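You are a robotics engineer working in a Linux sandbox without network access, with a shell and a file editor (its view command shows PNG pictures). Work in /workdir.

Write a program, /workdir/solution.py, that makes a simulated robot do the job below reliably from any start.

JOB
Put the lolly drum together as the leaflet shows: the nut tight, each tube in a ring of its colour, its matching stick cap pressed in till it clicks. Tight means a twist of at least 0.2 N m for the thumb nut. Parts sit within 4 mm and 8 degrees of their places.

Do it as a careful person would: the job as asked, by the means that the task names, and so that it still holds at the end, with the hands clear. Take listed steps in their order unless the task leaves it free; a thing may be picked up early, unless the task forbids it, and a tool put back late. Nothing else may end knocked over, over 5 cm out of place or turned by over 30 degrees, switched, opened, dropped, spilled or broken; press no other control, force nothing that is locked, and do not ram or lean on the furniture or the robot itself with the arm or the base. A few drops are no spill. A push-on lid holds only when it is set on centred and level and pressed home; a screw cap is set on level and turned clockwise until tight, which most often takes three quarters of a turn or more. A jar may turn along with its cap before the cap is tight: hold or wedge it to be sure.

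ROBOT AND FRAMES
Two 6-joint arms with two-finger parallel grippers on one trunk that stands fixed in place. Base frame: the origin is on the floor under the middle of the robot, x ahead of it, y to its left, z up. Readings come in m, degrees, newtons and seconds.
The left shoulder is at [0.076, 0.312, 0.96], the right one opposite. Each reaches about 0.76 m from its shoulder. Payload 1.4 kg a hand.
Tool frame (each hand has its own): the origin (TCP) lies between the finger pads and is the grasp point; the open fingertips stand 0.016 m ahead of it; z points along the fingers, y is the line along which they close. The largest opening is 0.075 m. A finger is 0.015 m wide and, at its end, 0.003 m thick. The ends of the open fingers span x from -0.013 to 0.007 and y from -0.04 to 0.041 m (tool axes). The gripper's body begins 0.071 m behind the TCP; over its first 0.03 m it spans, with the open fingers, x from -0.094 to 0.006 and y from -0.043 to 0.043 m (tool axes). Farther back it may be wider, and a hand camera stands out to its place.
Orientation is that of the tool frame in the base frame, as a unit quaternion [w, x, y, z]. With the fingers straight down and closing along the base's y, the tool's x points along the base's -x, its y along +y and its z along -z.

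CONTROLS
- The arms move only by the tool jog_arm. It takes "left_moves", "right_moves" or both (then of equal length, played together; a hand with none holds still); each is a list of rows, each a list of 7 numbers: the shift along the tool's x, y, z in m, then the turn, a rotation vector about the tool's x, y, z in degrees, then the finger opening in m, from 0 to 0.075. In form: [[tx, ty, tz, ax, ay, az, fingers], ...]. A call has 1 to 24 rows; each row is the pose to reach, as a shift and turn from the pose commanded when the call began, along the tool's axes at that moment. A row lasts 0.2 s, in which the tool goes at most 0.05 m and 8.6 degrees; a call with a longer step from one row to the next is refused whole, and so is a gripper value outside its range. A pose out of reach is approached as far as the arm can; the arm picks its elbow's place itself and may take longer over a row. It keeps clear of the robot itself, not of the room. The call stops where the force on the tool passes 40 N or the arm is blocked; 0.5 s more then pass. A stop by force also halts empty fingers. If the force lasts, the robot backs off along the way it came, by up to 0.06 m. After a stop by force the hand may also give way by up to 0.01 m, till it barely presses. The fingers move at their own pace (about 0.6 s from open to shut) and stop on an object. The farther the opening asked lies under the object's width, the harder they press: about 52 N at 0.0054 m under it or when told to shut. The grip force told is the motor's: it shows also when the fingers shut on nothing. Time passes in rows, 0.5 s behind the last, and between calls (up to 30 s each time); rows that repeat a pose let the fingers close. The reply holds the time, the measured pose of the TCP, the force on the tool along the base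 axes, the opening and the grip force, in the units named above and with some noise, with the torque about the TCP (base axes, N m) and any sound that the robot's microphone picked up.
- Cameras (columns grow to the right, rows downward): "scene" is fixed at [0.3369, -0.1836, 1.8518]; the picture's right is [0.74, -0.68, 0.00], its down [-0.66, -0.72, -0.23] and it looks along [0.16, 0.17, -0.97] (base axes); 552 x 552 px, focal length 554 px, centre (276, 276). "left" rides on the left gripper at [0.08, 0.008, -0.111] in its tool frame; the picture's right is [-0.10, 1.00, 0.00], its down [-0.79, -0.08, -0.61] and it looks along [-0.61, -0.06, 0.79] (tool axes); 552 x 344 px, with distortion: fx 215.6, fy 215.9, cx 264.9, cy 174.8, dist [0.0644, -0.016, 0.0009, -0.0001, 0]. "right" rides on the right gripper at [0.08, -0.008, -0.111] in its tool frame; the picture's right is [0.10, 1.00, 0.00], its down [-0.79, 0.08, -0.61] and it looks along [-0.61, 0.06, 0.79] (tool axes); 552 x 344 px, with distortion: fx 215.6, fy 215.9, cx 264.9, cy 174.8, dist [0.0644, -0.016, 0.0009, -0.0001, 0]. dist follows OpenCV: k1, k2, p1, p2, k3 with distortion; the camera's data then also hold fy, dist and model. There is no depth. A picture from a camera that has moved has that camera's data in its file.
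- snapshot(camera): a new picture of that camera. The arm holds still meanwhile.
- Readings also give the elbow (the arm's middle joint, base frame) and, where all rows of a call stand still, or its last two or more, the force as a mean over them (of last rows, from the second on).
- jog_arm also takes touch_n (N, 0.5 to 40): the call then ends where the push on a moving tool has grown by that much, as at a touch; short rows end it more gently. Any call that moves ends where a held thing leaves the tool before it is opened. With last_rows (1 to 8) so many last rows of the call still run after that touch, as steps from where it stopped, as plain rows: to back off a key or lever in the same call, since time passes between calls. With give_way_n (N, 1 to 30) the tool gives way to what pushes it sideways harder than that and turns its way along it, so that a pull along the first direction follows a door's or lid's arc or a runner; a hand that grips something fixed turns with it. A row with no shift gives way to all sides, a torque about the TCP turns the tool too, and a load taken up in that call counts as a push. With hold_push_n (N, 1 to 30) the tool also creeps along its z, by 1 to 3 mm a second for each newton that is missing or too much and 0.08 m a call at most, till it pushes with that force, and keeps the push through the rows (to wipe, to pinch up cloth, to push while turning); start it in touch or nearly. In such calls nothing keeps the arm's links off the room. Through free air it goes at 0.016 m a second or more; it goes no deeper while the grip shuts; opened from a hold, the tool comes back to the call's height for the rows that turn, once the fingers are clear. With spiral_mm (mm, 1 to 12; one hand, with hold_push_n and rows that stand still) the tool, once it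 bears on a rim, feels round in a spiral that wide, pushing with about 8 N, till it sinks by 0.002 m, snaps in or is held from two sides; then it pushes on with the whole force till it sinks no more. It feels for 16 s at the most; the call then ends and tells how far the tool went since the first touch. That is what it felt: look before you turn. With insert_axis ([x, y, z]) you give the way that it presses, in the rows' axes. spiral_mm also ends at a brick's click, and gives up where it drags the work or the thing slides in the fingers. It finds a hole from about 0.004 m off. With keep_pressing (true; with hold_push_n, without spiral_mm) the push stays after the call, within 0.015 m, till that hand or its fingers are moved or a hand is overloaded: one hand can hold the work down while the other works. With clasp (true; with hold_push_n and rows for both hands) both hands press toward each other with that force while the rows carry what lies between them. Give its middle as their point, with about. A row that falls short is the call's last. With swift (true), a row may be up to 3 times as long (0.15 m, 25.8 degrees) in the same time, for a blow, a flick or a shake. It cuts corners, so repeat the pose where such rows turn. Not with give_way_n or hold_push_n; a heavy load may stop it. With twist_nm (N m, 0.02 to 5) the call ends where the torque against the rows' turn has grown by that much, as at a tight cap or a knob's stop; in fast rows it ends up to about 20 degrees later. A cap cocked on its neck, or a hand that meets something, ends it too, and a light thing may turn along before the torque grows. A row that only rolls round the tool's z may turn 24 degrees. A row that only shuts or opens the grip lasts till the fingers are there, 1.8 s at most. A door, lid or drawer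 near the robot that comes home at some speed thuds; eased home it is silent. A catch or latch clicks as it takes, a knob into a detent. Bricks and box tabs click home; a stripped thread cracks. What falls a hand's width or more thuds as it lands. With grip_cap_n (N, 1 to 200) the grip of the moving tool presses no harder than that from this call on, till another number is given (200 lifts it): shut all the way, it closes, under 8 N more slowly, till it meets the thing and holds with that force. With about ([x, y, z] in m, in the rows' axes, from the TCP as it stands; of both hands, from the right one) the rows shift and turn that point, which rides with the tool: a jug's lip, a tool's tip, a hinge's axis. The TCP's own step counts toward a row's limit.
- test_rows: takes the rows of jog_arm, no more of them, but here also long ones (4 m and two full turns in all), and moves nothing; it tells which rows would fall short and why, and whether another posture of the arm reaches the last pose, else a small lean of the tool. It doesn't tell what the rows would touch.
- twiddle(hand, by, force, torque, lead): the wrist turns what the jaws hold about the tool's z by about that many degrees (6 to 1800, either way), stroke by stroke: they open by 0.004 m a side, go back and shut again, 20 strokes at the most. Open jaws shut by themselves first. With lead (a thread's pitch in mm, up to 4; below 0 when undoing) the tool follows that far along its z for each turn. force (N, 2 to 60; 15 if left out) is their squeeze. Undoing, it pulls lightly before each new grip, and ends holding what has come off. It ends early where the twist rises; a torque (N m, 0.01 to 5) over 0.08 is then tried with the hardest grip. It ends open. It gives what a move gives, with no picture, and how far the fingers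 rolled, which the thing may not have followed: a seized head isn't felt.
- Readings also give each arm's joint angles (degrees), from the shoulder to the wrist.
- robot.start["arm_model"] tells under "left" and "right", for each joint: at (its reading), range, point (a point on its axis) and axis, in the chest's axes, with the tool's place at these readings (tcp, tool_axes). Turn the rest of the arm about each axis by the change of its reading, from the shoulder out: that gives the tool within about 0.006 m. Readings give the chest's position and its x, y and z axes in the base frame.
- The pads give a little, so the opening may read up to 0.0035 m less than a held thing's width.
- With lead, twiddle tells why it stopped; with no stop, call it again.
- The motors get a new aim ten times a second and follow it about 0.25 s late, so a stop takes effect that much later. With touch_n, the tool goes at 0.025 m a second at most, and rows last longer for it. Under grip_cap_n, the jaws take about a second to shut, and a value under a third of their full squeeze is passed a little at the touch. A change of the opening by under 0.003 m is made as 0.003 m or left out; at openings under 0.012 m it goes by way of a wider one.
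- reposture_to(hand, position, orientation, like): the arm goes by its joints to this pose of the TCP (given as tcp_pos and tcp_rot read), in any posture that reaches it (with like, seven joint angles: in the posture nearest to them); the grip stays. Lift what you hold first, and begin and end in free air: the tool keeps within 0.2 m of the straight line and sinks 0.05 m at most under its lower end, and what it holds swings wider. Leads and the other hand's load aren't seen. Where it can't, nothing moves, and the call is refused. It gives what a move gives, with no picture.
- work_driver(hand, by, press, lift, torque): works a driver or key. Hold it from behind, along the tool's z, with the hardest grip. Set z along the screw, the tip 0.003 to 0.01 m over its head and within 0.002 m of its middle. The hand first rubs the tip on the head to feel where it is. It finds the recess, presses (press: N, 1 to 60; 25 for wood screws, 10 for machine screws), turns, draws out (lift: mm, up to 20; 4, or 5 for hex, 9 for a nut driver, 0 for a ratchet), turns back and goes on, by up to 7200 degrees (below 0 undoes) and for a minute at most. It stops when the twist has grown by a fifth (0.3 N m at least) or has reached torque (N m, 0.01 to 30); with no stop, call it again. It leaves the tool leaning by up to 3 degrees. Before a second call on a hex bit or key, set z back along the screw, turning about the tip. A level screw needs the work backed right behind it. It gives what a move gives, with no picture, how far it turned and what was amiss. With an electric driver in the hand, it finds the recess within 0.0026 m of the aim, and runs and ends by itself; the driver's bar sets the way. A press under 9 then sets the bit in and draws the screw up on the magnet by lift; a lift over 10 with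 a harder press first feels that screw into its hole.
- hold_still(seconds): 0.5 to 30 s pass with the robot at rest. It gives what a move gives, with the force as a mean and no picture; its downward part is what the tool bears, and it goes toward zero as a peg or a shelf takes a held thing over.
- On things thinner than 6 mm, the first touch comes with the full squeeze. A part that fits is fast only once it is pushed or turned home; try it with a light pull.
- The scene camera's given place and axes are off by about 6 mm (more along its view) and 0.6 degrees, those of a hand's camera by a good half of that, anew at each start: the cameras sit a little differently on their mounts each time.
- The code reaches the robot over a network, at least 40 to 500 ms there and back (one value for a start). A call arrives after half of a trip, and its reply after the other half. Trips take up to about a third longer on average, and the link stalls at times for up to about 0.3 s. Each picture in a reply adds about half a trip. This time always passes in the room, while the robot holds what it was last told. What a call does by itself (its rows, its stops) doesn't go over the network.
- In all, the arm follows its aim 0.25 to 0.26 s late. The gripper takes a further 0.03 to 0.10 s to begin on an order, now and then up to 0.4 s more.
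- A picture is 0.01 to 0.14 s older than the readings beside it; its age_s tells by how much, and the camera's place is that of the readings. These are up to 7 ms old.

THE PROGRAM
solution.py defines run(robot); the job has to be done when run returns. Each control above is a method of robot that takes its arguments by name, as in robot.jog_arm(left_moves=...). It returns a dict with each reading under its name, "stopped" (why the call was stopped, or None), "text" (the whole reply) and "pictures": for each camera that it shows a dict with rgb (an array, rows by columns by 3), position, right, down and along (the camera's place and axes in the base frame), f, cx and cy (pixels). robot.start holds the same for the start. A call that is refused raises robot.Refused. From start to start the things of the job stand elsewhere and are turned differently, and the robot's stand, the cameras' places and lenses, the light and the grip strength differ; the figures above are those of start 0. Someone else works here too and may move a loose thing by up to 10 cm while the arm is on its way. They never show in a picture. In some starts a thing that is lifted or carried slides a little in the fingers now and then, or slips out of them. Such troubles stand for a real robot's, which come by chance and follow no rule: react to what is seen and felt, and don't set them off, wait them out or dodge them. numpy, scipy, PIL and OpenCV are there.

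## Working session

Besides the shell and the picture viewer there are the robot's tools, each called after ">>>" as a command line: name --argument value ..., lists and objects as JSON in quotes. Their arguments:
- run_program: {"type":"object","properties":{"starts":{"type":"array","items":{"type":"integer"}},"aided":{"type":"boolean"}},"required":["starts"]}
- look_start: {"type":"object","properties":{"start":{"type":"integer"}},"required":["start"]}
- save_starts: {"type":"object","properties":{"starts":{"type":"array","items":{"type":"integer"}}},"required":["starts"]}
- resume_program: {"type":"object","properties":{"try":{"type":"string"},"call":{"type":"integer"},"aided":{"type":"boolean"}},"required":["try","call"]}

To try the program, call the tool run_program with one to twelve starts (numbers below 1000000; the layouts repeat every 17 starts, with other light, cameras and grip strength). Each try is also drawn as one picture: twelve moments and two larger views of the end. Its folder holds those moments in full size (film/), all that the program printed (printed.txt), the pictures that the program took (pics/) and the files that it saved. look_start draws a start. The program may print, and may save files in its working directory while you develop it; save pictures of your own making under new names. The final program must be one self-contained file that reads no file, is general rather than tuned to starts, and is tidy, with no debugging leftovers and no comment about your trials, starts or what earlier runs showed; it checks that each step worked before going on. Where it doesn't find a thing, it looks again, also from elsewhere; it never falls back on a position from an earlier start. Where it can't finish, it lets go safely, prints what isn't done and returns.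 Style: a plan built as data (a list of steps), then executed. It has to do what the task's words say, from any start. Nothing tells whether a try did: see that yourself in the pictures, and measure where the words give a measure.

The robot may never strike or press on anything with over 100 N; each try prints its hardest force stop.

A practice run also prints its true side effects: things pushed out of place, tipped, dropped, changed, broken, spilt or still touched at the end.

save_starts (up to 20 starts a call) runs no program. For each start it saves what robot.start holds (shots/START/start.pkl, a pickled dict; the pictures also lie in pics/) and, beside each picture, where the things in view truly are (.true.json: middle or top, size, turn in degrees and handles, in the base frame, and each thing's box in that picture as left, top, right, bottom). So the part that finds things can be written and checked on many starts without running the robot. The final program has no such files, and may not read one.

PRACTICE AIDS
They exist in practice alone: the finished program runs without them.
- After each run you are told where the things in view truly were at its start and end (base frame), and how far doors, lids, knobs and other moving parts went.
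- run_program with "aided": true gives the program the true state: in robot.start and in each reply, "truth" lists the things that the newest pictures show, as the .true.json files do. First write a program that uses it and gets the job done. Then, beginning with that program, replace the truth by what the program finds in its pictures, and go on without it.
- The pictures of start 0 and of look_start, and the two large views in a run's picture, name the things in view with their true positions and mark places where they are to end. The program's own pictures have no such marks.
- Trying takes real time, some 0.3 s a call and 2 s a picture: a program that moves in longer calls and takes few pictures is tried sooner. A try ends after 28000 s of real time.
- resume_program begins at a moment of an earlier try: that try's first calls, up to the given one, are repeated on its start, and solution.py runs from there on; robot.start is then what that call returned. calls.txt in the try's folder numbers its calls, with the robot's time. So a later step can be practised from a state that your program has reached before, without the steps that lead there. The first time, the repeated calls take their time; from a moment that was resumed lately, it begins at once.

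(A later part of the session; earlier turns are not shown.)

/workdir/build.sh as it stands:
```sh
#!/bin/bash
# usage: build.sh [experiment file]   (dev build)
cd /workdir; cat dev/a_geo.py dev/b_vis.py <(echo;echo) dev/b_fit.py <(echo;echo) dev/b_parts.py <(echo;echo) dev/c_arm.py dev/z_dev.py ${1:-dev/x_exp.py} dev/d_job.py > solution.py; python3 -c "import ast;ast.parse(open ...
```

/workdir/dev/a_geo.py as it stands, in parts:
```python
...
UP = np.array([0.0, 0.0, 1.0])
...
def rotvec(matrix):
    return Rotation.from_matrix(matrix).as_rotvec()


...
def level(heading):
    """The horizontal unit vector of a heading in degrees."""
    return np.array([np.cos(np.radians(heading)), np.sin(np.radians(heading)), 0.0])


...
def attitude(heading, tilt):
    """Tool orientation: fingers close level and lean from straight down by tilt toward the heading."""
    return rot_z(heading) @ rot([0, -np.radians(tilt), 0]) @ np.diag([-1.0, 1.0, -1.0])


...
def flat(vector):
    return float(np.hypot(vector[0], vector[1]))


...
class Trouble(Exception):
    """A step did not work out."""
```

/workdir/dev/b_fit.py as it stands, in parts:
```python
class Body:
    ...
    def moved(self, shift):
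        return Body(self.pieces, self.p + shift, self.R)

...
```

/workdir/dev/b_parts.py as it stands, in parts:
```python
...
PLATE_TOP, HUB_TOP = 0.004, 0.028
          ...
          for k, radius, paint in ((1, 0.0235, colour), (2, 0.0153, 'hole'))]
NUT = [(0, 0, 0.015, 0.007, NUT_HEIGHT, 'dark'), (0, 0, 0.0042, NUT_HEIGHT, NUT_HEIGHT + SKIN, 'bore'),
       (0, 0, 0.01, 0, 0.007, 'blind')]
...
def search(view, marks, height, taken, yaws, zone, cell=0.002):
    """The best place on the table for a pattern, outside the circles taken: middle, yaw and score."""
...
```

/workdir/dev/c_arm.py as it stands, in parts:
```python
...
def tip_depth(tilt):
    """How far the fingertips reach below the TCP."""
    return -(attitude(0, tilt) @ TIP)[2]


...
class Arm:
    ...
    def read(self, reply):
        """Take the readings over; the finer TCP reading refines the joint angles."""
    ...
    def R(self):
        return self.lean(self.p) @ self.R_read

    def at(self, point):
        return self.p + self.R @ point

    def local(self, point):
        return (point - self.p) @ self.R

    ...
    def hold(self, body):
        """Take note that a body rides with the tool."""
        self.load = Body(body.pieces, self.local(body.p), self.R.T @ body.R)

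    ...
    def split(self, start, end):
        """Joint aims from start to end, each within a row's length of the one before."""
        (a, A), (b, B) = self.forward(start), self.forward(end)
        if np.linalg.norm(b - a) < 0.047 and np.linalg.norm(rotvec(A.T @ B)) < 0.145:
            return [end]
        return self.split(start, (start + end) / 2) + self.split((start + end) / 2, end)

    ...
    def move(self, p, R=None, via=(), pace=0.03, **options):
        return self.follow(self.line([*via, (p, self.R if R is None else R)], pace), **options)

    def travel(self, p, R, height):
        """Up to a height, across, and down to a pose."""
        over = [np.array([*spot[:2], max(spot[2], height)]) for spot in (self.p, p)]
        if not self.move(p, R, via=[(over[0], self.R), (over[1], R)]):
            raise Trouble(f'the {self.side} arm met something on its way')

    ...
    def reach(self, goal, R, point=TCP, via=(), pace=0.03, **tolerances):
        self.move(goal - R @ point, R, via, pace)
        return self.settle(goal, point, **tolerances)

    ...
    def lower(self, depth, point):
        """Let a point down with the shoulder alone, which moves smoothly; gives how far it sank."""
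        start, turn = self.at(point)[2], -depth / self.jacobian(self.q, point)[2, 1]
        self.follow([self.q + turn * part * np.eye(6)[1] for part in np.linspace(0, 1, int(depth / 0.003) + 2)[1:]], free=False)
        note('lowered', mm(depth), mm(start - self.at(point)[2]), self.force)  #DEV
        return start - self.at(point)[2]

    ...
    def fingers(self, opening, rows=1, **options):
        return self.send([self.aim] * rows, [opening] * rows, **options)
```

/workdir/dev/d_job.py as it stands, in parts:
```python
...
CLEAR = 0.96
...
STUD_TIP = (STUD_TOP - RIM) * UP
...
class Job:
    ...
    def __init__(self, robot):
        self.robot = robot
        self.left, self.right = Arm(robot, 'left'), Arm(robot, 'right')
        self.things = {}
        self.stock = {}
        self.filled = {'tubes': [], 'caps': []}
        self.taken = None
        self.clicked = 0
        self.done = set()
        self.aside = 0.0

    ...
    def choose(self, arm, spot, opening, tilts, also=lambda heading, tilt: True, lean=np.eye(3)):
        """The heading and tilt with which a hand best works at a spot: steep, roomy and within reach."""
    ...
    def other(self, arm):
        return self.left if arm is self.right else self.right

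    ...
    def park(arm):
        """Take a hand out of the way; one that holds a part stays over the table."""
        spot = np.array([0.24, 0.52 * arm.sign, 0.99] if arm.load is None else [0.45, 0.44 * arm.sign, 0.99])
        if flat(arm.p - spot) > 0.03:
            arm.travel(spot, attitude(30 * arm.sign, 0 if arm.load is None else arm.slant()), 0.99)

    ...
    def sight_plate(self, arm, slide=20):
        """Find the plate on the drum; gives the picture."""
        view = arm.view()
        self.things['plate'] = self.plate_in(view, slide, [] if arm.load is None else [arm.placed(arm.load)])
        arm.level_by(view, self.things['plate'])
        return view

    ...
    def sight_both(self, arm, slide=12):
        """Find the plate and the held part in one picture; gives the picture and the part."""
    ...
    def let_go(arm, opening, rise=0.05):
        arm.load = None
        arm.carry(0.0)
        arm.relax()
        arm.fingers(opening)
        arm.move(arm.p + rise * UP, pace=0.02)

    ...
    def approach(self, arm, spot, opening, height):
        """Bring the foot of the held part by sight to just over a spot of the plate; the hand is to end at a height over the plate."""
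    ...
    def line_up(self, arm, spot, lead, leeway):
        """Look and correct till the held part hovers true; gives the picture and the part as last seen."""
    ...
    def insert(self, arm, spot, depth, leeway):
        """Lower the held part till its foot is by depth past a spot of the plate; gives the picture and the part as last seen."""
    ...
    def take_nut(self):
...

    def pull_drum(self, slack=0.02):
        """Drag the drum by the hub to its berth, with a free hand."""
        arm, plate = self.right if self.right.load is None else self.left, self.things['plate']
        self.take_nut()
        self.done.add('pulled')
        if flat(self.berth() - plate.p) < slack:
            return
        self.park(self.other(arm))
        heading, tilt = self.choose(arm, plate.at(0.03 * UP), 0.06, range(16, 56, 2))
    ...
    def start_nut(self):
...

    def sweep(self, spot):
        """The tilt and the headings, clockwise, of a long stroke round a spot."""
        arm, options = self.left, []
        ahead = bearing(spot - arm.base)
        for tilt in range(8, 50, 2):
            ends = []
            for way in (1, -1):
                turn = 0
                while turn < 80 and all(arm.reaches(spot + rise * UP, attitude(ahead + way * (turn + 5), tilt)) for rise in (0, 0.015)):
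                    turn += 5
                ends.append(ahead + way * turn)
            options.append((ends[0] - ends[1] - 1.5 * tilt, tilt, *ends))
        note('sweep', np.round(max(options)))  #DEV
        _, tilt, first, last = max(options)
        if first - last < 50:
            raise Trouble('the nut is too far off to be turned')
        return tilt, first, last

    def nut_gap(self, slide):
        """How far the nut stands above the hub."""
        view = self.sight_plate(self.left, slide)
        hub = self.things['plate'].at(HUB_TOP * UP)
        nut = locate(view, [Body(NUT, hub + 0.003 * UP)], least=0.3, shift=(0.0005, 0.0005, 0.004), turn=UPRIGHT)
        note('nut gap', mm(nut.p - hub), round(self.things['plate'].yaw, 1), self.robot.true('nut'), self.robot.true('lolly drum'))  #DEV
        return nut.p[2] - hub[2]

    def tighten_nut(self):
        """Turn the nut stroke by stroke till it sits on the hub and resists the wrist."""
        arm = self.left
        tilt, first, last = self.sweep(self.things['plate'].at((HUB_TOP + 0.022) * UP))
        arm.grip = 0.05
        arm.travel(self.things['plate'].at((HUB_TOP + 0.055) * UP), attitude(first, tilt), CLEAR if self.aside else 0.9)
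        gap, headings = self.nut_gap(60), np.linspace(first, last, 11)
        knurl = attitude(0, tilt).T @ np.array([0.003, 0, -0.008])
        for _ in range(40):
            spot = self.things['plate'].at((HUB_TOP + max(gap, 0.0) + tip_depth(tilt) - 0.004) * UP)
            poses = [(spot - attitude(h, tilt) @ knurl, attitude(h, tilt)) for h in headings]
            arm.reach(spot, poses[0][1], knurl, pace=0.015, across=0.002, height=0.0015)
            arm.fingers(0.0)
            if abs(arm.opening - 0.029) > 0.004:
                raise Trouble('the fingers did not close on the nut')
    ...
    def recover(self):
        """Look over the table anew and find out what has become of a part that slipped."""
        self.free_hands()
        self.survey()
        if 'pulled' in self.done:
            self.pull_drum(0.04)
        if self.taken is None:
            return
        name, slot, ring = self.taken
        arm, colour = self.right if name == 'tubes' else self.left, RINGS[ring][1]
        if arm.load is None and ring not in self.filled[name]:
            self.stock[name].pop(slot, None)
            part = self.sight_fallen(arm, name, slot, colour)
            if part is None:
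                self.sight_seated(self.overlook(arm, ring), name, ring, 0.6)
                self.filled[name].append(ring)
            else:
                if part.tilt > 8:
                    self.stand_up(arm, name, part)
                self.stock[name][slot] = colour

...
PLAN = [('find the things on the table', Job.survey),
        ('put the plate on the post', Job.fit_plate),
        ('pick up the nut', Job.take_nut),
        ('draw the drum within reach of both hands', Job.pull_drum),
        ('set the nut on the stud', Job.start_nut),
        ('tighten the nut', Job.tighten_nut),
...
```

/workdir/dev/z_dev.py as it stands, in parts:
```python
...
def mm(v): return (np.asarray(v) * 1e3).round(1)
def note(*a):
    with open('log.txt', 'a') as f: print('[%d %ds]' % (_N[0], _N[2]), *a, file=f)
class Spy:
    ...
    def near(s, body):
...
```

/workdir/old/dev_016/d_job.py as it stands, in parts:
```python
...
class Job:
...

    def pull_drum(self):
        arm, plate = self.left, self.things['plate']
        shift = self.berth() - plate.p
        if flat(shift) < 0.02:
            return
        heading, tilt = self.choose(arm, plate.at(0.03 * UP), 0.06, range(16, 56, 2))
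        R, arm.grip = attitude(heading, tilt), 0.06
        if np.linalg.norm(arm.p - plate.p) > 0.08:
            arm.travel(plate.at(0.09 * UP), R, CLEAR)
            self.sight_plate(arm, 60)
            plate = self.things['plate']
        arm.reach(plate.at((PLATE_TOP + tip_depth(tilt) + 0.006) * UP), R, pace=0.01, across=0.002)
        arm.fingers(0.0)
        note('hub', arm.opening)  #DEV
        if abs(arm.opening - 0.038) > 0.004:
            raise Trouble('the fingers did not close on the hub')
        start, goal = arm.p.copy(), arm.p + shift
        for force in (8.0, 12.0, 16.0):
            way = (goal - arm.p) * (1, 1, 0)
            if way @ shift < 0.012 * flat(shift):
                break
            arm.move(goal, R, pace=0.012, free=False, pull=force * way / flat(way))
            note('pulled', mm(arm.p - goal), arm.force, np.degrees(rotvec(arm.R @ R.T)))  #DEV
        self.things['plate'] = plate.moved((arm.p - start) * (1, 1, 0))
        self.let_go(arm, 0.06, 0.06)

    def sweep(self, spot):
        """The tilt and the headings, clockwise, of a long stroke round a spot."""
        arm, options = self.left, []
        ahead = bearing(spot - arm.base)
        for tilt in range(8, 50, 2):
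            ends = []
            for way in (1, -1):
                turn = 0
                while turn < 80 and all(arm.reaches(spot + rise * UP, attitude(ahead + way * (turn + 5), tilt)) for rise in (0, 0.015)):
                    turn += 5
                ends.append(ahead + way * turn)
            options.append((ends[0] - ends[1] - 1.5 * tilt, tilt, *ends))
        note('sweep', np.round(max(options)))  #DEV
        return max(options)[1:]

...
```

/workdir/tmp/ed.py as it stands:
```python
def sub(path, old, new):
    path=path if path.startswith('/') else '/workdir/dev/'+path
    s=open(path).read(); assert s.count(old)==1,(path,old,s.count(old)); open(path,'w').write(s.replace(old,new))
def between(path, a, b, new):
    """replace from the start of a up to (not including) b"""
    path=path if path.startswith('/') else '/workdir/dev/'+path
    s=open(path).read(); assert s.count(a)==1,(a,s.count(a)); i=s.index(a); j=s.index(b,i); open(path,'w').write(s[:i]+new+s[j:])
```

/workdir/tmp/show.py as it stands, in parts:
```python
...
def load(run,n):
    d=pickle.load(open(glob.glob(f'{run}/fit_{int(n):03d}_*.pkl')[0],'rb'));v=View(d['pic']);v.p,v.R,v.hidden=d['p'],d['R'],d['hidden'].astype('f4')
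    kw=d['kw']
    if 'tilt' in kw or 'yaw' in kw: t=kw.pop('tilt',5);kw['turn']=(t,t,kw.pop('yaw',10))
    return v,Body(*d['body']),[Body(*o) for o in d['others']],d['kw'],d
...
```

>>> resume_program --try "029_start123" --call 81 --aided true

```text
start 123: the program ran to its end; ended at 124 s after 3 calls; force stops 0; side effects: lolly nut is still touched; picture: runs/032_start123/film.png
truly, at the start (base frame, m): lolly drum middle [0.596, 0.031, 0.787], turned -92.0 degrees; drum plate middle [0.666, 0.283, 0.734], turned -92.0 degrees; red lolly tube middle [0.522, -0.158, 0.774], turned -96.0 degrees; green lolly tube middle [0.458, -0.151, 0.774], turned -96.0 degrees; orange lolly tube middle [0.515, -0.221, 0.774], turned -96.0 degrees; red lolly tube middle [0.444, -0.278, 0.774], turned -96.0 degrees; green lolly tube middle [0.508, -0.285, 0.774], turned -96.0 degrees; orange lolly tube middle [0.451, -0.215, 0.774], turned -96.0 degrees; thumb nut middle [0.425, 0.033, 0.728], turned -69.0 degrees; red stick cap middle [0.451, 0.213, 0.771], turned -88.0 degrees; green stick cap middle [0.507, 0.215, 0.771], turned -88.0 degrees; orange stick cap middle [0.448, 0.321, 0.771], turned -88.0 degrees; red stick cap middle [0.506, 0.269, 0.771], turned -88.0 degrees; green stick cap middle [0.45, 0.267, 0.771], turned -88.0 degrees; orange stick cap middle [0.504, 0.323, 0.771], turned -88.0 degrees; stick holder middle [0.478, 0.268, 0.747], turned -88.0 degrees
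truly, at the end (base frame, m): lolly drum middle [0.477, -0.013, 0.787], turned -97.0 degrees; drum plate middle [0.477, -0.014, 0.826], turned -94.0 degrees; red lolly tube middle [0.522, -0.158, 0.774], turned -96.0 degrees; green lolly tube middle [0.458, -0.151, 0.774], turned -96.0 degrees; orange lolly tube middle [0.515, -0.221, 0.774], turned -96.0 degrees; red lolly tube middle [0.444, -0.278, 0.774], turned -96.0 degrees; green lolly tube middle [0.508, -0.285, 0.774], turned -96.0 degrees; orange lolly tube middle [0.451, -0.215, 0.774], turned -96.0 degrees; thumb nut middle [0.474, -0.012, 0.872], turned -58.0 degrees; red stick cap middle [0.451, 0.213, 0.771], turned -88.0 degrees; green stick cap middle [0.507, 0.215, 0.771], turned -88.0 degrees; orange stick cap middle [0.448, 0.321, 0.771], turned -88.0 degrees; red stick cap middle [0.506, 0.269, 0.771], turned -88.0 degrees; green stick cap middle [0.45, 0.267, 0.771], turned -88.0 degrees; orange stick cap middle [0.504, 0.323, 0.771], turned -88.0 degrees; tube holder middle [0.483, -0.218, 0.74], turned -96.0 degrees
[('drum plate', [0.477, -0.014, 0.826], 0), ('thumb nut', [0.474, -0.012, 0.872], 1)]
[('drum plate', [0.477, -0.014, 0.826], 0), ('thumb nut', [0.474, -0.012, 0.872], 1)]
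[0.4772, -0.0103, 0.8821] 0.027 [0.5, -0.1, -0.6]
```

>>> resume_program --try "029_start123" --call 83 --aided true

```text
start 123: the program ran to its end; ended at 126 s after 3 calls; force stops 0; side effects: lolly nut is still touched; picture: runs/033_start123/film.png
truly, at the start (base frame, m): lolly drum middle [0.596, 0.031, 0.787], turned -92.0 degrees; drum plate middle [0.666, 0.283, 0.734], turned -92.0 degrees; red lolly tube middle [0.522, -0.158, 0.774], turned -96.0 degrees; green lolly tube middle [0.458, -0.151, 0.774], turned -96.0 degrees; orange lolly tube middle [0.515, -0.221, 0.774], turned -96.0 degrees; red lolly tube middle [0.444, -0.278, 0.774], turned -96.0 degrees; green lolly tube middle [0.508, -0.285, 0.774], turned -96.0 degrees; orange lolly tube middle [0.451, -0.215, 0.774], turned -96.0 degrees; thumb nut middle [0.425, 0.033, 0.728], turned -69.0 degrees; red stick cap middle [0.451, 0.213, 0.771], turned -88.0 degrees; green stick cap middle [0.507, 0.215, 0.771], turned -88.0 degrees; orange stick cap middle [0.448, 0.321, 0.771], turned -88.0 degrees; red stick cap middle [0.506, 0.269, 0.771], turned -88.0 degrees; green stick cap middle [0.45, 0.267, 0.771], turned -88.0 degrees; orange stick cap middle [0.504, 0.323, 0.771], turned -88.0 degrees; stick holder middle [0.478, 0.268, 0.747], turned -88.0 degrees
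truly, at the end (base frame, m): lolly drum middle [0.477, -0.013, 0.787], turned -97.0 degrees; drum plate middle [0.477, -0.014, 0.826], turned -94.0 degrees; red lolly tube middle [0.522, -0.158, 0.774], turned -96.0 degrees; green lolly tube middle [0.458, -0.151, 0.774], turned -96.0 degrees; orange lolly tube middle [0.515, -0.221, 0.774], turned -96.0 degrees; red lolly tube middle [0.444, -0.278, 0.774], turned -96.0 degrees; green lolly tube middle [0.508, -0.285, 0.774], turned -96.0 degrees; orange lolly tube middle [0.451, -0.215, 0.774], turned -96.0 degrees; thumb nut middle [0.474, -0.011, 0.862], turned -58.0 degrees; red stick cap middle [0.451, 0.213, 0.771], turned -88.0 degrees; green stick cap middle [0.507, 0.215, 0.771], turned -88.0 degrees; orange stick cap middle [0.448, 0.321, 0.771], turned -88.0 degrees; red stick cap middle [0.506, 0.269, 0.771], turned -88.0 degrees; green stick cap middle [0.45, 0.267, 0.771], turned -88.0 degrees; orange stick cap middle [0.504, 0.323, 0.771], turned -88.0 degrees; tube holder middle [0.483, -0.218, 0.74], turned -96.0 degrees
[('drum plate', [0.477, -0.014, 0.826], 0), ('thumb nut', [0.473, -0.011, 0.862], 2)]
[('drum plate', [0.477, -0.014, 0.826], 0), ('thumb nut', [0.473, -0.011, 0.862], 2)]
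[0.4768, -0.0098, 0.8716] 0.027 [0.9, -0.5, 3.1]
```

```bash
cd /workdir && ls runs/032_start123/pics runs/033_start123/pics; ls runs/030_start123/pics | grep left.png | sed -n 5,14p | tr '\n' ' '; python3 - <<'E'
import glob,numpy as np,pickle
from PIL import Image
ims=[np.array(Image.open(glob.glob(f'runs/{r}_start123/pics/*left.png')[0]).convert('RGB')) for r in ('032','033')]
for n in ('025','027'): ims.append(np.asarray(pickle.load(open(glob.glob(f'runs/030_start123/fit_{n}_*')[0],'rb'))['pic']['rgb']))
c=[np.array(Image.fromarray(i[110:260,180:380]).resize((700,525),Image.BICUBIC)) for i in ims]
Image.fromarray(np.vstack([np.hstack(c[:2]),np.hstack(c[2:])])).save('tmp/a.png')
E
```

```text
runs/032_start123/pics:
101_left.json
101_left.png
102_left.json
102_left.png
103_scene.json
103_scene.png

runs/033_start123/pics:
104_left.json
104_left.png
105_left.json
105_left.png
106_scene.json
106_scene.png
058_left.png 082_left.png 085_left.png 087_left.png 092_left.png 094_left.png 104_left.png 113_left.png 121_left.png 130_left.png 
```

View /workdir/tmp/a.png

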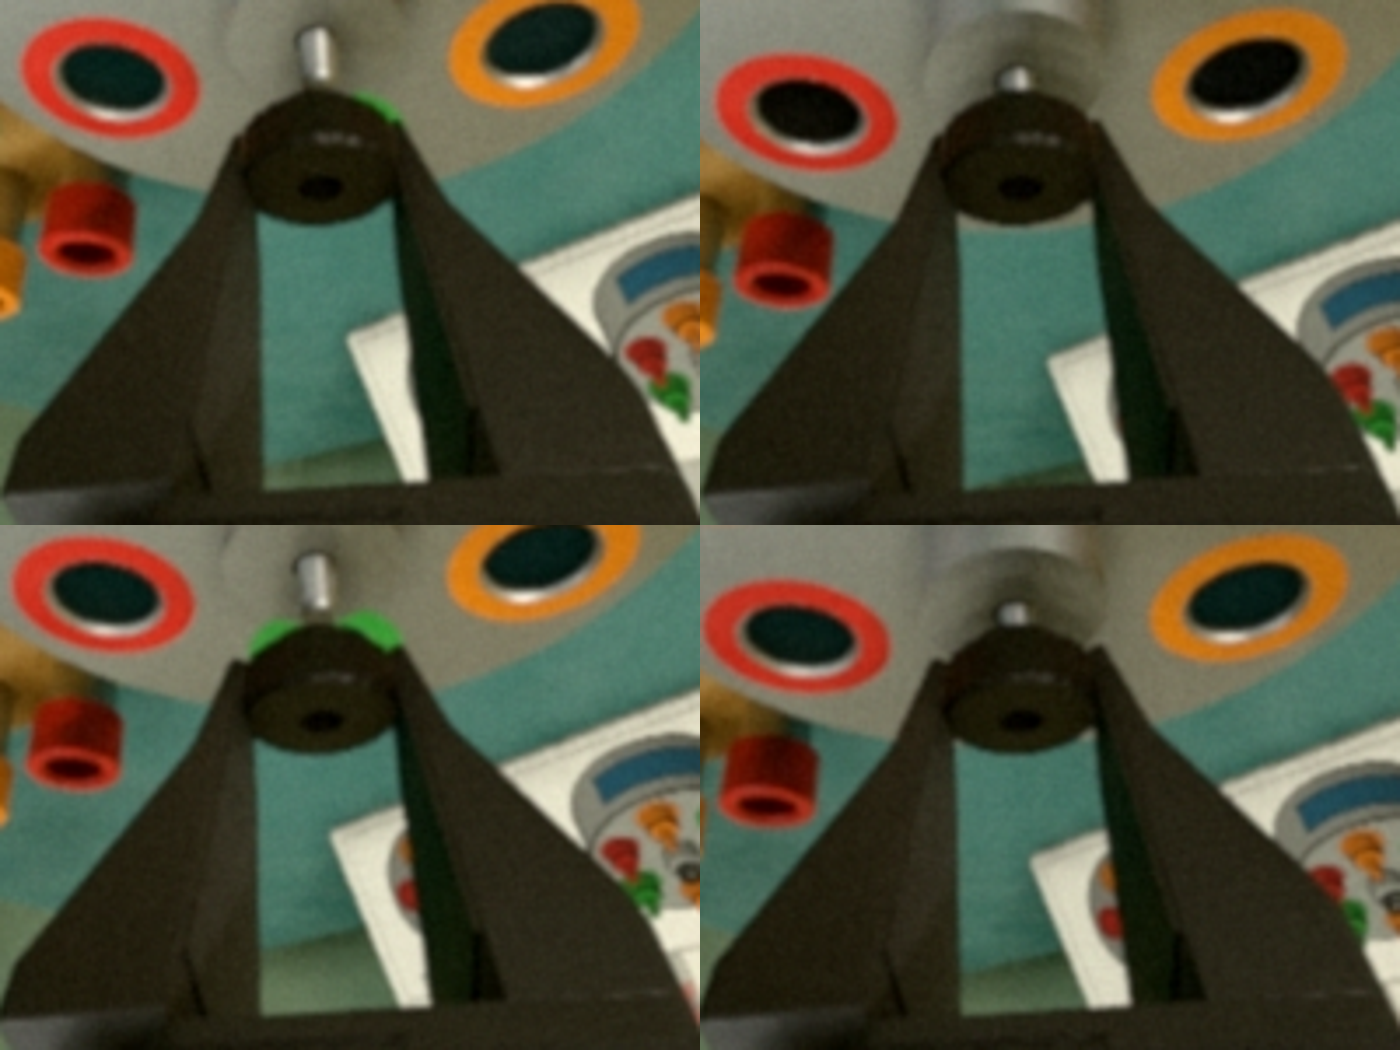

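```bash
cd /workdir && ls runs/*/log.txt | wc -l; cat > tmp/nz.py <<'E'
import glob,re,sys,numpy as np
vec=lambda s:np.array([float(x) for x in s.split()])
rows=[]
for f in sorted(sum((glob.glob(f'runs/{p}_start*/log.txt') for p in sys.argv[1:]),[])):
    t=open(f).read()
    m=re.search(r'===== 4 start_nut(.*?)(===== 5|\Z)',t,re.S)
    if not m: continue
    o=[(vec(a),vec(b)) for a,b in re.findall(r'\] off \[([^\]]*)\].*?T \[([^\]]*)\]',m[1])]
    l=[(vec(a),vec(b)) for a,b in re.findall(r'landed \[([^\]]*)\].*?T \[([^\]]*)\]',m[1])]
    if not o: continue
    sh=re.search(r'===== 2 take_nut.*?shut \[[^\]]*\] (\S+)',t,re.S)
    e=o[0][0]-(o[0][1]-(0,0,36))
    rows.append(e);print(f.split('/')[1].replace('_start','_'),sh and sh[1],e.round(0).astype(int),'|',*['%.1f/%d'%(a[2],b[2]-36) for a,b in l],end=' ;; ')
print();print(np.mean(rows,0).round(1),np.std(rows,0).round(1))
E
python3 tmp/nz.py '02[0-9]' '03*'
```

```text
43
020_16 0.0274 [0 1 0] | -7.0/-7 ;; 020_21 0.0281 [0 1 0] | 0.2/0 0.1/0 -0.1/0 0.1/0 -6.3/-7 ;; 020_22 0.0273 [ 1 -2  0] | -7.3/-7 ;; 020_24 0.0277 [ 2 -1 -2] | -2.6/0 -8.2/-7 ;; 020_25 0.0273 [ 2 -1 -2] | -8.7/-7 ;; 020_26 0.0286 [ 2 -1 -2] | -1.9/0 -7.8/-7 ;; 020_27 0.0288 [ 3 -2 -2] | -2.2/0 -1.6/0 -7.2/-7 ;; 020_28 0.0281 [ 2 -2 -2] | -2.0/0 -7.6/-7 ;; 020_29 0.0272 [ 1 -1 -2] | -4.8/-3 ;; 020_30 0.0287 [ 2 -1 -2] | -7.0/-5 ;; 020_31 0.0284 [ 0  0 -1] | -7.9/-7 ;; 020_32 0.0286 [ 2 -1 -2] | -5.9/-4 ;; 030_123 0.0281 [ 1 -1 -2] | -6.4/-4 ;; 
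[ 1.4 -0.9 -1.5] [0.9 0.9 0.9]
```

```bash
cd /workdir && python3 - <<'E'
import sys;sys.path.insert(0,'tmp')
from ed import *
sub('b_parts.py',"NUT = [(0, 0, 0.015, 0.007,","NUT = [(0, 0, 0.0148, 0.007,")
sub('d_job.py',"""        self.clicked = 0
""","""        self.clicked = 0
        self.docked = None
""")
between('d_job.py',"    def pull_drum(self, slack=0.02):","    def sweep(self, spot):",'''    def pull_drum(self):
        """Drag the drum by the hub to its berth, with a free hand."""
        self.take_nut()
        arm, plate = self.right if self.right.load is None else self.left, self.things['plate']
        self.park(self.other(arm))
        heading, tilt = self.choose(arm, plate.at(0.03 * UP), 0.06, range(16, 56, 2))
        R, arm.grip = attitude(heading, tilt), 0.06
        arm.travel(plate.at(0.09 * UP) - 0.02 * level(heading), R, CLEAR)
        self.sight_plate(arm, 60)
        plate, berth = self.things['plate'], self.berth()
        if flat(berth - plate.p) > (0.02 if self.docked is None else 0.05):
            arm.reach(plate.at((PLATE_TOP + tip_depth(tilt) + 0.006) * UP), R, via=[(plate.at(0.07 * UP), R)], pace=0.01, across=0.002)
            self.drag(arm, R, berth - plate.p)
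            self.sight_plate(arm, 40)
            if flat(self.things['plate'].p - berth) > 0.04:
                raise Trouble('the drum did not come along')
        self.docked = self.things['plate'].p.copy()

    def drag(self, arm, R, shift):
        """Shut the fingers on the hub, pull ever harder till the drum has gone a shift, and let go."""
        arm.fingers(0.0)
        note('hub', arm.opening)  #DEV
        if abs(arm.opening - 0.038) > 0.004:
            raise Trouble('the fingers did not close on the hub')
        start, goal = arm.p.copy(), arm.p + shift * (1 + 0.01 / flat(shift))
        for force in (10.0, 13.0, 16.0, 20.0):
            way = (goal - arm.p) * (1, 1, 0)
            if way @ shift < 0.012 * flat(shift):
                break
            arm.move(goal, R, pace=0.012, free=False, pull=force * way / flat(way))
            note('pulled', mm(arm.p - goal), arm.force, np.degrees(rotvec(arm.R @ R.T)))  #DEV
        self.things['plate'] = self.things['plate'].moved((arm.p - start) * (1, 1, 0))
        self.let_go(arm, 0.06, 0.06)

    def gauge_nut(self):
        """Touch the nut down off-centre on the stud's tip: its height there tells how far it is from the camera."""
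        arm = self.left
        beside = STUD_TIP + 0.007 * arm.R[:, 1] * (1, 1, 0) @ self.things['plate'].R
        _, held = self.line_up(arm, beside, 0.0, 0.0015)
        arm.lower(held.p[2] - self.things['plate'].at(STUD_TIP)[2] + 0.011, arm.local(held.p))
        view, held = self.sight_both(arm)
        ray, rise = held.p - view.p, self.things['plate'].at(STUD_TIP)[2] - held.p[2]
        note('gauged', mm(held.p - self.things['plate'].at(STUD_TIP)), self.robot.near(held))  #DEV
        arm.move(arm.p + 0.007 * UP, pace=0.005, free=False) if False else None  #DEV
        if abs(rise) < 0.008:
            arm.hold(held.moved(rise / ray[2] * ray))
        arm.move(arm.p + (0.007 + max(rise, 0.0)) * UP, pace=0.005, free=False)
        if abs(rise) >= 0.008:
            raise Trouble('the nut has not met the stud')

    def start_nut(self):
        arm = self.left
        if 'nut' in self.done:
            return
        self.take_nut()
        self.approach(arm, STUD_TIP, 0.05, STUD_TIP[2] + 0.02)
        self.gauge_nut()
        self.insert(arm, STUD_TIP, 0.007, 0.0007)
        self.done.add('nut')
        self.let_go(arm, 0.05, 0.02)
        self.nut_gap(20)

''')
sub('d_job.py',"""        arm.move(arm.p + 0.007 * UP, pace=0.005, free=False) if False else None  #DEV
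        if abs(rise) < 0.008:
            arm.hold(held.moved(rise / ray[2] * ray))
        arm.move(arm.p + (0.007 + max(rise, 0.0)) * UP, pace=0.005, free=False)
        if abs(rise) >= 0.008:
            raise Trouble('the nut has not met the stud')
""","""        if abs(rise) > 0.008:
            raise Trouble('the nut has not met the stud')
        arm.hold(held.moved(rise / ray[2] * ray))
        arm.move(arm.p + 0.007 * UP, pace=0.005, free=False)
""")
sub('d_job.py',"""        arm.grip = 0.05
        arm.travel(self.things['plate'].at((HUB_TOP + 0.055)""","""        arm.grip = 0.05
        self.park(self.right)
        arm.travel(self.things['plate'].at((HUB_TOP + 0.055)""")
sub('d_job.py',"""        if 'pulled' in self.done:
            self.pull_drum(0.04)
""","""        if self.docked is not None and flat(self.things['plate'].p - self.docked) > 0.04:
            self.pull_drum()
""")
E
grep -n "'pulled'" dev/d_job.py
cat > dev/x_nut.py <<'E'
NOSCENE = False
def trick(job, arm, name): pass
def dev_start(job):
    import random
    take = job.take_nut
    def take2():
        had = job.left.load is not None or 'nut' in job.done
        take()
        if not had:
            arm = job.left; ray = arm.load.p - np.array([0.08, 0.008, -0.111]); d = [-0.005, 0.006, 0.0, 0.009][int(abs(job.robot.start['left_contact_force'][0] * 10)) % 4]
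            note('TRICK depth', d); arm.load = arm.load.moved(d * ray / np.linalg.norm(ray))
    job.take_nut = take2
    PLAN[2] = ('nut', lambda job: job.take_nut())
    del PLAN[5:]
    return job, 0
def save_state(job, tag): pass
E
./build.sh dev/x_nut.py
```

```text
461:            note('pulled', mm(arm.p - goal), arm.force, np.degrees(rotvec(arm.R @ R.T)))  #DEV
unused in save_state {'keep'}
unused in trick {'job', 'arm', 'name'}
unused in dev_start {'random'}
unused in save_state {'tag', 'job'}
unused in choose {'heading'}
unused in survey {'body'}
unused in take_nut {'h'}
never used load_state
```

>>> run_program --starts '[123,66,67,68,69,70,71,72]' --aided true

```text
start 123: the program ran to its end; ended at 176 s after 133 calls; force stops 0; side effects: none; picture: runs/034_start123/film.png
truly, at the start (base frame, m): lolly drum middle [0.596, 0.031, 0.787], turned -92.0 degrees; drum plate middle [0.666, 0.283, 0.734], turned -92.0 degrees; red lolly tube middle [0.522, -0.158, 0.774], turned -96.0 degrees; green lolly tube middle [0.458, -0.151, 0.774], turned -96.0 degrees; orange lolly tube middle [0.515, -0.221, 0.774], turned -96.0 degrees; red lolly tube middle [0.444, -0.278, 0.774], turned -96.0 degrees; green lolly tube middle [0.508, -0.285, 0.774], turned -96.0 degrees; orange lolly tube middle [0.451, -0.215, 0.774], turned -96.0 degrees; thumb nut middle [0.425, 0.033, 0.728], turned -69.0 degrees; red stick cap middle [0.451, 0.213, 0.771], turned -88.0 degrees; green stick cap middle [0.507, 0.215, 0.771], turned -88.0 degrees; orange stick cap middle [0.448, 0.321, 0.771], turned -88.0 degrees; red stick cap middle [0.506, 0.269, 0.771], turned -88.0 degrees; green stick cap middle [0.45, 0.267, 0.771], turned -88.0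 degrees; orange stick cap middle [0.504, 0.323, 0.771], turned -88.0 degrees; stick holder middle [0.478, 0.268, 0.747], turned -88.0 degrees
truly, at the end (base frame, m): lolly drum middle [0.475, -0.008, 0.787], turned -97.0 degrees; drum plate middle [0.475, -0.008, 0.826], turned -94.0 degrees; red lolly tube middle [0.522, -0.158, 0.774], turned -96.0 degrees; green lolly tube middle [0.458, -0.151, 0.774], turned -96.0 degrees; orange lolly tube middle [0.515, -0.221, 0.774], turned -96.0 degrees; red lolly tube middle [0.444, -0.278, 0.774], turned -96.0 degrees; green lolly tube middle [0.508, -0.285, 0.774], turned -96.0 degrees; orange lolly tube middle [0.451, -0.215, 0.774], turned -96.0 degrees; thumb nut middle [0.475, -0.008, 0.855], turned -48.0 degrees; red stick cap middle [0.451, 0.213, 0.771], turned -88.0 degrees; green stick cap middle [0.507, 0.215, 0.771], turned -88.0 degrees; orange stick cap middle [0.448, 0.321, 0.771], turned -88.0 degrees; red stick cap middle [0.506, 0.269, 0.771], turned -88.0 degrees; green stick cap middle [0.45, 0.267, 0.771], turned -88.0 degrees; orange stick cap middle [0.504, 0.323, 0.771], turned -88.0 degrees; stick holder middle [0.478, 0.268, 0.747], turned -88.0 degrees
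The lolly drum is put together.

start 66: the program ran to its end; ended at 217 s after 115 calls; force stops 0; side effects: none; picture: runs/034_start66/film.png
truly, at the start (base frame, m): lolly drum middle [0.591, 0.039, 0.787], turned -91.0 degrees; drum plate middle [0.673, 0.268, 0.734], turned -97.0 degrees; red lolly tube middle [0.576, -0.195, 0.774], turned -120.0 degrees; green lolly tube middle [0.521, -0.163, 0.774], turned -120.0 degrees; orange lolly tube middle [0.544, -0.251, 0.774], turned -120.0 degrees; red lolly tube middle [0.457, -0.274, 0.774], turned -120.0 degrees; green lolly tube middle [0.512, -0.306, 0.774], turned -120.0 degrees; orange lolly tube middle [0.489, -0.219, 0.774], turned -120.0 degrees; thumb nut middle [0.458, 0.038, 0.728], turned -89.0 degrees; red stick cap middle [0.453, 0.255, 0.771], turned -87.0 degrees; green stick cap middle [0.509, 0.258, 0.771], turned -87.0 degrees; orange stick cap middle [0.447, 0.363, 0.771], turned -87.0 degrees; red stick cap middle [0.506, 0.312, 0.771], turned -87.0 degrees; green stick cap middle [0.45, 0.309, 0.771], turned -87.0 degrees; orange stick cap middle [0.503, 0.366, 0.771], turned -87.0 degrees; stick holder middle [0.478, 0.311, 0.747], turned -87.0 degrees
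truly, at the end (base frame, m): lolly drum middle [0.481, -0.012, 0.787], turned -98.0 degrees; drum plate middle [0.481, -0.012, 0.826], turned -95.0 degrees; red lolly tube middle [0.576, -0.195, 0.774], turned -120.0 degrees; green lolly tube middle [0.521, -0.163, 0.774], turned -120.0 degrees; orange lolly tube middle [0.544, -0.251, 0.774], turned -120.0 degrees; red lolly tube middle [0.457, -0.274, 0.774], turned -120.0 degrees; green lolly tube middle [0.512, -0.306, 0.774], turned -120.0 degrees; orange lolly tube middle [0.489, -0.219, 0.774], turned -120.0 degrees; thumb nut middle [0.481, -0.012, 0.855], turned -102.0 degrees; red stick cap middle [0.453, 0.255, 0.771], turned -87.0 degrees; green stick cap middle [0.509, 0.258, 0.771], turned -87.0 degrees; orange stick cap middle [0.447, 0.363, 0.771], turned -87.0 degrees; red stick cap middle [0.506, 0.312, 0.771], turned -87.0 degrees; green stick cap middle [0.45, 0.309, 0.771], turned -87.0 degrees; orange stick cap middle [0.503, 0.366, 0.771], turned -87.0 degrees; stick holder middle [0.478, 0.311, 0.747], turned -87.0 degrees
Trying to nut: a thing does not show where it was expected.
The lolly drum is put together.

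start 67: the program ran to its end; ended at 190 s after 101 calls; force stops 0; side effects: none; picture: runs/034_start67/film.png
truly, at the start (base frame, m): lolly drum middle [0.597, 0.048, 0.787], turned -96.0 degrees; drum plate middle [0.634, 0.328, 0.734], turned -90.0 degrees; red lolly tube middle [0.498, -0.154, 0.774], turned -91.0 degrees; green lolly tube middle [0.434, -0.153, 0.774], turned -91.0 degrees; orange lolly tube middle [0.497, -0.218, 0.774], turned -91.0 degrees; red lolly tube middle [0.432, -0.281, 0.774], turned -91.0 degrees; green lolly tube middle [0.496, -0.282, 0.774], turned -91.0 degrees; orange lolly tube middle [0.433, -0.217, 0.774], turned -91.0 degrees; thumb nut middle [0.446, -0.031, 0.728], turned -110.0 degrees; red stick cap middle [0.43, 0.215, 0.771], turned -93.0 degrees; green stick cap middle [0.486, 0.212, 0.771], turned -93.0 degrees; orange stick cap middle [0.435, 0.323, 0.771], turned -93.0 degrees; red stick cap middle [0.489, 0.266, 0.771], turned -93.0 degrees; green stick cap middle [0.433, 0.269, 0.771], turned -93.0 degrees; orange stick cap middle [0.491, 0.32, 0.771], turned -93.0 degrees; tube holder middle [0.465, -0.217, 0.74], turned -91.0 degrees
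truly, at the end (base frame, m): lolly drum middle [0.477, 0.014, 0.787], turned -96.0 degrees; drum plate middle [0.477, 0.014, 0.826], turned -94.0 degrees; red lolly tube middle [0.498, -0.154, 0.774], turned -91.0 degrees; green lolly tube middle [0.434, -0.153, 0.774], turned -91.0 degrees; orange lolly tube middle [0.497, -0.218, 0.774], turned -91.0 degrees; red lolly tube middle [0.432, -0.281, 0.774], turned -91.0 degrees; green lolly tube middle [0.496, -0.282, 0.774], turned -91.0 degrees; orange lolly tube middle [0.433, -0.217, 0.774], turned -91.0 degrees; thumb nut middle [0.477, 0.014, 0.855], turned -101.0 degrees; red stick cap middle [0.43, 0.215, 0.771], turned -93.0 degrees; green stick cap middle [0.486, 0.212, 0.771], turned -93.0 degrees; orange stick cap middle [0.435, 0.323, 0.771], turned -93.0 degrees; red stick cap middle [0.489, 0.266, 0.771], turned -93.0 degrees; green stick cap middle [0.433, 0.269, 0.771], turned -93.0 degrees; orange stick cap middle [0.491, 0.32, 0.771], turned -93.0 degrees; stick holder middle [0.461, 0.268, 0.747], turned -93.0 degrees
The lolly drum is put together.

start 68: the program ran to its end; ended at 161 s after 93 calls; force stops 0; side effects: none; picture: runs/034_start68/film.png
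truly, at the start (base frame, m): lolly drum middle [0.617, 0.057, 0.787], turned -85.0 degrees; drum plate middle [0.658, 0.321, 0.734], turned -99.0 degrees; red lolly tube middle [0.501, -0.102, 0.774], turned -83.0 degrees; green lolly tube middle [0.438, -0.11, 0.774], turned -83.0 degrees; orange lolly tube middle [0.509, -0.166, 0.774], turned -83.0 degrees; red lolly tube middle [0.452, -0.237, 0.774], turned -83.0 degrees; green lolly tube middle [0.516, -0.23, 0.774], turned -83.0 degrees; orange lolly tube middle [0.445, -0.173, 0.774], turned -83.0 degrees; thumb nut middle [0.446, 0.043, 0.728], turned -113.0 degrees; red stick cap middle [0.449, 0.217, 0.771], turned -84.0 degrees; green stick cap middle [0.505, 0.223, 0.771], turned -84.0 degrees; orange stick cap middle [0.438, 0.324, 0.771], turned -84.0 degrees; red stick cap middle [0.499, 0.277, 0.771], turned -84.0 degrees; green stick cap middle [0.443, 0.271, 0.771], turned -84.0 degrees; orange stick cap middle [0.493, 0.33, 0.771], turned -84.0 degrees; stick holder middle [0.471, 0.274, 0.747], turned -84.0 degrees
truly, at the end (base frame, m): lolly drum middle [0.474, 0.05, 0.787], turned -84.0 degrees; drum plate middle [0.474, 0.05, 0.826], turned -84.0 degrees; red lolly tube middle [0.501, -0.102, 0.774], turned -83.0 degrees; green lolly tube middle [0.438, -0.11, 0.774], turned -83.0 degrees; orange lolly tube middle [0.509, -0.166, 0.774], turned -83.0 degrees; red lolly tube middle [0.452, -0.237, 0.774], turned -83.0 degrees; green lolly tube middle [0.516, -0.23, 0.774], turned -83.0 degrees; orange lolly tube middle [0.445, -0.173, 0.774], turned -83.0 degrees; thumb nut middle [0.474, 0.05, 0.855], turned -75.0 degrees; red stick cap middle [0.449, 0.217, 0.771], turned -84.0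 degrees; green stick cap middle [0.505, 0.223, 0.771], turned -84.0 degrees; orange stick cap middle [0.438, 0.324, 0.771], turned -84.0 degrees; red stick cap middle [0.499, 0.277, 0.771], turned -84.0 degrees; green stick cap middle [0.443, 0.271, 0.771], turned -84.0 degrees; orange stick cap middle [0.493, 0.33, 0.771], turned -84.0 degrees; stick holder middle [0.471, 0.274, 0.747], turned -84.0 degrees
The lolly drum is put together.

start 69: the program ran to its end; ended at 161 s after 112 calls; force stops 0; side effects: none; picture: runs/034_start69/film.png
truly, at the start (base frame, m): lolly drum middle [0.618, 0.05, 0.787], turned -102.0 degrees; drum plate middle [0.675, 0.307, 0.734], turned -85.0 degrees; red lolly tube middle [0.542, -0.152, 0.774], turned -110.0 degrees; green lolly tube middle [0.482, -0.13, 0.774], turned -110.0 degrees; orange lolly tube middle [0.52, -0.212, 0.774], turned -110.0 degrees; red lolly tube middle [0.438, -0.25, 0.774], turned -110.0 degrees; green lolly tube middle [0.498, -0.272, 0.774], turned -110.0 degrees; orange lolly tube middle [0.46, -0.19, 0.774], turned -110.0 degrees; thumb nut middle [0.465, -0.016, 0.728], turned -66.0 degrees; red stick cap middle [0.458, 0.214, 0.771], turned -76.0 degrees; green stick cap middle [0.513, 0.227, 0.771], turned -76.0 degrees; orange stick cap middle [0.432, 0.319, 0.771], turned -76.0 degrees; red stick cap middle [0.499, 0.28, 0.771], turned -76.0 degrees; green stick cap middle [0.445, 0.266, 0.771], turned -76.0 degrees; orange stick cap middle [0.486, 0.332, 0.771], turned -76.0 degrees; stick holder middle [0.472, 0.273, 0.747], turned -76.0 degrees
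truly, at the end (base frame, m): lolly drum middle [0.472, 0.014, 0.787], turned -107.0 degrees; drum plate middle [0.472, 0.014, 0.826], turned -107.0 degrees; red lolly tube middle [0.542, -0.152, 0.774], turned -110.0 degrees; green lolly tube middle [0.482, -0.13, 0.774], turned -110.0 degrees; orange lolly tube middle [0.52, -0.212, 0.774], turned -110.0 degrees; red lolly tube middle [0.438, -0.25, 0.774], turned -110.0 degrees; green lolly tube middle [0.498, -0.272, 0.774], turned -110.0 degrees; orange lolly tube middle [0.46, -0.19, 0.774], turned -110.0 degrees; thumb nut middle [0.472, 0.014, 0.855], turned -60.0 degrees; red stick cap middle [0.458, 0.214, 0.771], turned -76.0 degrees; green stick cap middle [0.513, 0.227, 0.771], turned -76.0 degrees; orange stick cap middle [0.432, 0.319, 0.771], turned -76.0 degrees; red stick cap middle [0.499, 0.28, 0.771], turned -76.0 degrees; green stick cap middle [0.445, 0.266, 0.771], turned -76.0 degrees; orange stick cap middle [0.486, 0.332, 0.771], turned -76.0 degrees; stick holder middle [0.472, 0.273, 0.747], turned -76.0 degrees
The lolly drum is put together.

start 70: the program ran to its end; ended at 186 s after 108 calls; force stops 0; side effects: none; picture: runs/034_start70/film.png
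truly, at the start (base frame, m): lolly drum middle [0.606, 0.043, 0.787], turned -99.0 degrees; drum plate middle [0.661, 0.316, 0.734], turned -81.0 degrees; red lolly tube middle [0.548, -0.146, 0.774], turned -108.0 degrees; green lolly tube middle [0.487, -0.126, 0.774], turned -108.0 degrees; orange lolly tube middle [0.529, -0.207, 0.774], turned -108.0 degrees; red lolly tube middle [0.448, -0.248, 0.774], turned -108.0 degrees; green lolly tube middle [0.509, -0.268, 0.774], turned -108.0 degrees; orange lolly tube middle [0.468, -0.187, 0.774], turned -108.0 degrees; thumb nut middle [0.416, 0.021, 0.728], turned -84.0 degrees; red stick cap middle [0.437, 0.245, 0.771], turned -92.0 degrees; green stick cap middle [0.493, 0.242, 0.771], turned -92.0 degrees; orange stick cap middle [0.442, 0.353, 0.771], turned -92.0 degrees; red stick cap middle [0.495, 0.296, 0.771], turned -92.0 degrees; green stick cap middle [0.439, 0.299, 0.771], turned -92.0 degrees; orange stick cap middle [0.498, 0.35, 0.771], turned -92.0 degrees; stick holder middle [0.467, 0.298, 0.747], turned -92.0 degrees
truly, at the end (base frame, m): lolly drum middle [0.47, 0.022, 0.787], turned -100.0 degrees; drum plate middle [0.47, 0.022, 0.826], turned -99.0 degrees; red lolly tube middle [0.548, -0.146, 0.774], turned -108.0 degrees; green lolly tube middle [0.487, -0.126, 0.774], turned -108.0 degrees; orange lolly tube middle [0.529, -0.207, 0.774], turned -108.0 degrees; red lolly tube middle [0.448, -0.248, 0.774], turned -108.0 degrees; green lolly tube middle [0.509, -0.268, 0.774], turned -108.0 degrees; orange lolly tube middle [0.468, -0.187, 0.774], turned -108.0 degrees; thumb nut middle [0.47, 0.022, 0.855], turned -77.0 degrees; red stick cap middle [0.437, 0.245, 0.771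], turned -92.0 degrees; green stick cap middle [0.493, 0.242, 0.771], turned -92.0 degrees; orange stick cap middle [0.442, 0.353, 0.771], turned -92.0 degrees; red stick cap middle [0.495, 0.296, 0.771], turned -92.0 degrees; green stick cap middle [0.439, 0.299, 0.771], turned -92.0 degrees; orange stick cap middle [0.498, 0.35, 0.771], turned -92.0 degrees; stick holder middle [0.467, 0.298, 0.747], turned -92.0 degrees
The lolly drum is put together.

start 71: the program ran to its end; ended at 213 s after 117 calls; force stops 0; side effects: none; picture: runs/034_start71/film.png
truly, at the start (base frame, m): lolly drum middle [0.6, 0.047, 0.787], turned -79.0 degrees; drum plate middle [0.654, 0.309, 0.734], turned -96.0 degrees; red lolly tube middle [0.623, -0.158, 0.774], turned -122.0 degrees; green lolly tube middle [0.569, -0.124, 0.774], turned -122.0 degrees; orange lolly tube middle [0.589, -0.212, 0.774], turned -122.0 degrees; red lolly tube middle [0.501, -0.233, 0.774], turned -122.0 degrees; green lolly tube middle [0.556, -0.266, 0.774], turned -122.0 degrees; orange lolly tube middle [0.535, -0.178, 0.774], turned -122.0 degrees; thumb nut middle [0.418, -0.076, 0.728], turned -104.0 degrees; red stick cap middle [0.433, 0.232, 0.771], turned -93.0 degrees; green stick cap middle [0.489, 0.229, 0.771], turned -93.0 degrees; orange stick cap middle [0.44, 0.34, 0.771], turned -93.0 degrees; red stick cap middle [0.492, 0.283, 0.771], turned -93.0 degrees; green stick cap middle [0.436, 0.286, 0.771], turned -93.0 degrees; orange stick cap middle [0.496, 0.336, 0.771], turned -93.0 degrees; stick holder middle [0.464, 0.284, 0.747], turned -93.0 degrees
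truly, at the end (base frame, m): lolly drum middle [0.466, 0.062, 0.787], turned -74.0 degrees; drum plate middle [0.466, 0.062, 0.826], turned -76.0 degrees; red lolly tube middle [0.623, -0.158, 0.774], turned -122.0 degrees; green lolly tube middle [0.569, -0.124, 0.774], turned -122.0 degrees; orange lolly tube middle [0.589, -0.212, 0.774], turned -122.0 degrees; red lolly tube middle [0.501, -0.233, 0.774], turned -122.0 degrees; green lolly tube middle [0.556, -0.266, 0.774], turned -122.0 degrees; orange lolly tube middle [0.535, -0.178, 0.774], turned -122.0 degrees; thumb nut middle [0.466, 0.062, 0.855], turned -94.0 degrees; red stick cap middle [0.433, 0.232, 0.771], turned -93.0 degrees; green stick cap middle [0.489, 0.229, 0.771], turned -93.0 degrees; orange stick cap middle [0.44, 0.34, 0.771], turned -93.0 degrees; red stick cap middle [0.492, 0.283, 0.771], turned -93.0 degrees; green stick cap middle [0.436, 0.286, 0.771], turned -93.0 degrees; orange stick cap middle [0.496, 0.336, 0.771], turned -93.0 degrees; stick holder middle [0.464, 0.284, 0.747], turned -93.0 degrees
The lolly drum is put together.

start 72: the program ran to its end; ended at 133 s after 91 calls; force stops 0; side effects: none; picture: runs/034_start72/film.png
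truly, at the start (base frame, m): lolly drum middle [0.596, 0.031, 0.787], turned -92.0 degrees; drum plate middle [0.666, 0.283, 0.734], turned -92.0 degrees; red lolly tube middle [0.522, -0.158, 0.774], turned -96.0 degrees; green lolly tube middle [0.458, -0.151, 0.774], turned -96.0 degrees; orange lolly tube middle [0.515, -0.221, 0.774], turned -96.0 degrees; red lolly tube middle [0.444, -0.278, 0.774], turned -96.0 degrees; green lolly tube middle [0.508, -0.285, 0.774], turned -96.0 degrees; orange lolly tube middle [0.451, -0.215, 0.774], turned -96.0 degrees; thumb nut middle [0.425, 0.033, 0.728], turned -69.0 degrees; red stick cap middle [0.451, 0.213, 0.771], turned -88.0 degrees; green stick cap middle [0.507, 0.215, 0.771], turned -88.0 degrees; orange stick cap middle [0.448, 0.321, 0.771], turned -88.0 degrees; red stick cap middle [0.506, 0.269, 0.771], turned -88.0 degrees; green stick cap middle [0.45, 0.267, 0.771], turned -88.0 degrees; orange stick cap middle [0.504, 0.323, 0.771], turned -88.0 degrees; stick holder middle [0.478, 0.268, 0.747], turned -88.0 degrees
truly, at the end (base frame, m): lolly drum middle [0.477, 0.003, 0.787], turned -94.0 degrees; drum plate middle [0.477, 0.003, 0.826], turned -94.0 degrees; red lolly tube middle [0.522, -0.158, 0.774], turned -96.0 degrees; green lolly tube middle [0.458, -0.151, 0.774], turned -96.0 degrees; orange lolly tube middle [0.515, -0.221, 0.774], turned -96.0 degrees; red lolly tube middle [0.444, -0.278, 0.774], turned -96.0 degrees; green lolly tube middle [0.508, -0.285, 0.774], turned -96.0 degrees; orange lolly tube middle [0.451, -0.215, 0.774], turned -96.0 degrees; thumb nut middle [0.477, 0.003, 0.855], turned -67.0 degrees; red stick cap middle [0.451, 0.213, 0.771], turned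 -88.0 degrees; green stick cap middle [0.507, 0.215, 0.771], turned -88.0 degrees; orange stick cap middle [0.448, 0.321, 0.771], turned -88.0 degrees; red stick cap middle [0.506, 0.269, 0.771], turned -88.0 degrees; green stick cap middle [0.45, 0.267, 0.771], turned -88.0 degrees; orange stick cap middle [0.504, 0.323, 0.771], turned -88.0 degrees; stick holder middle [0.478, 0.268, 0.747], turned -88.0 degrees
The lolly drum is put together.
```

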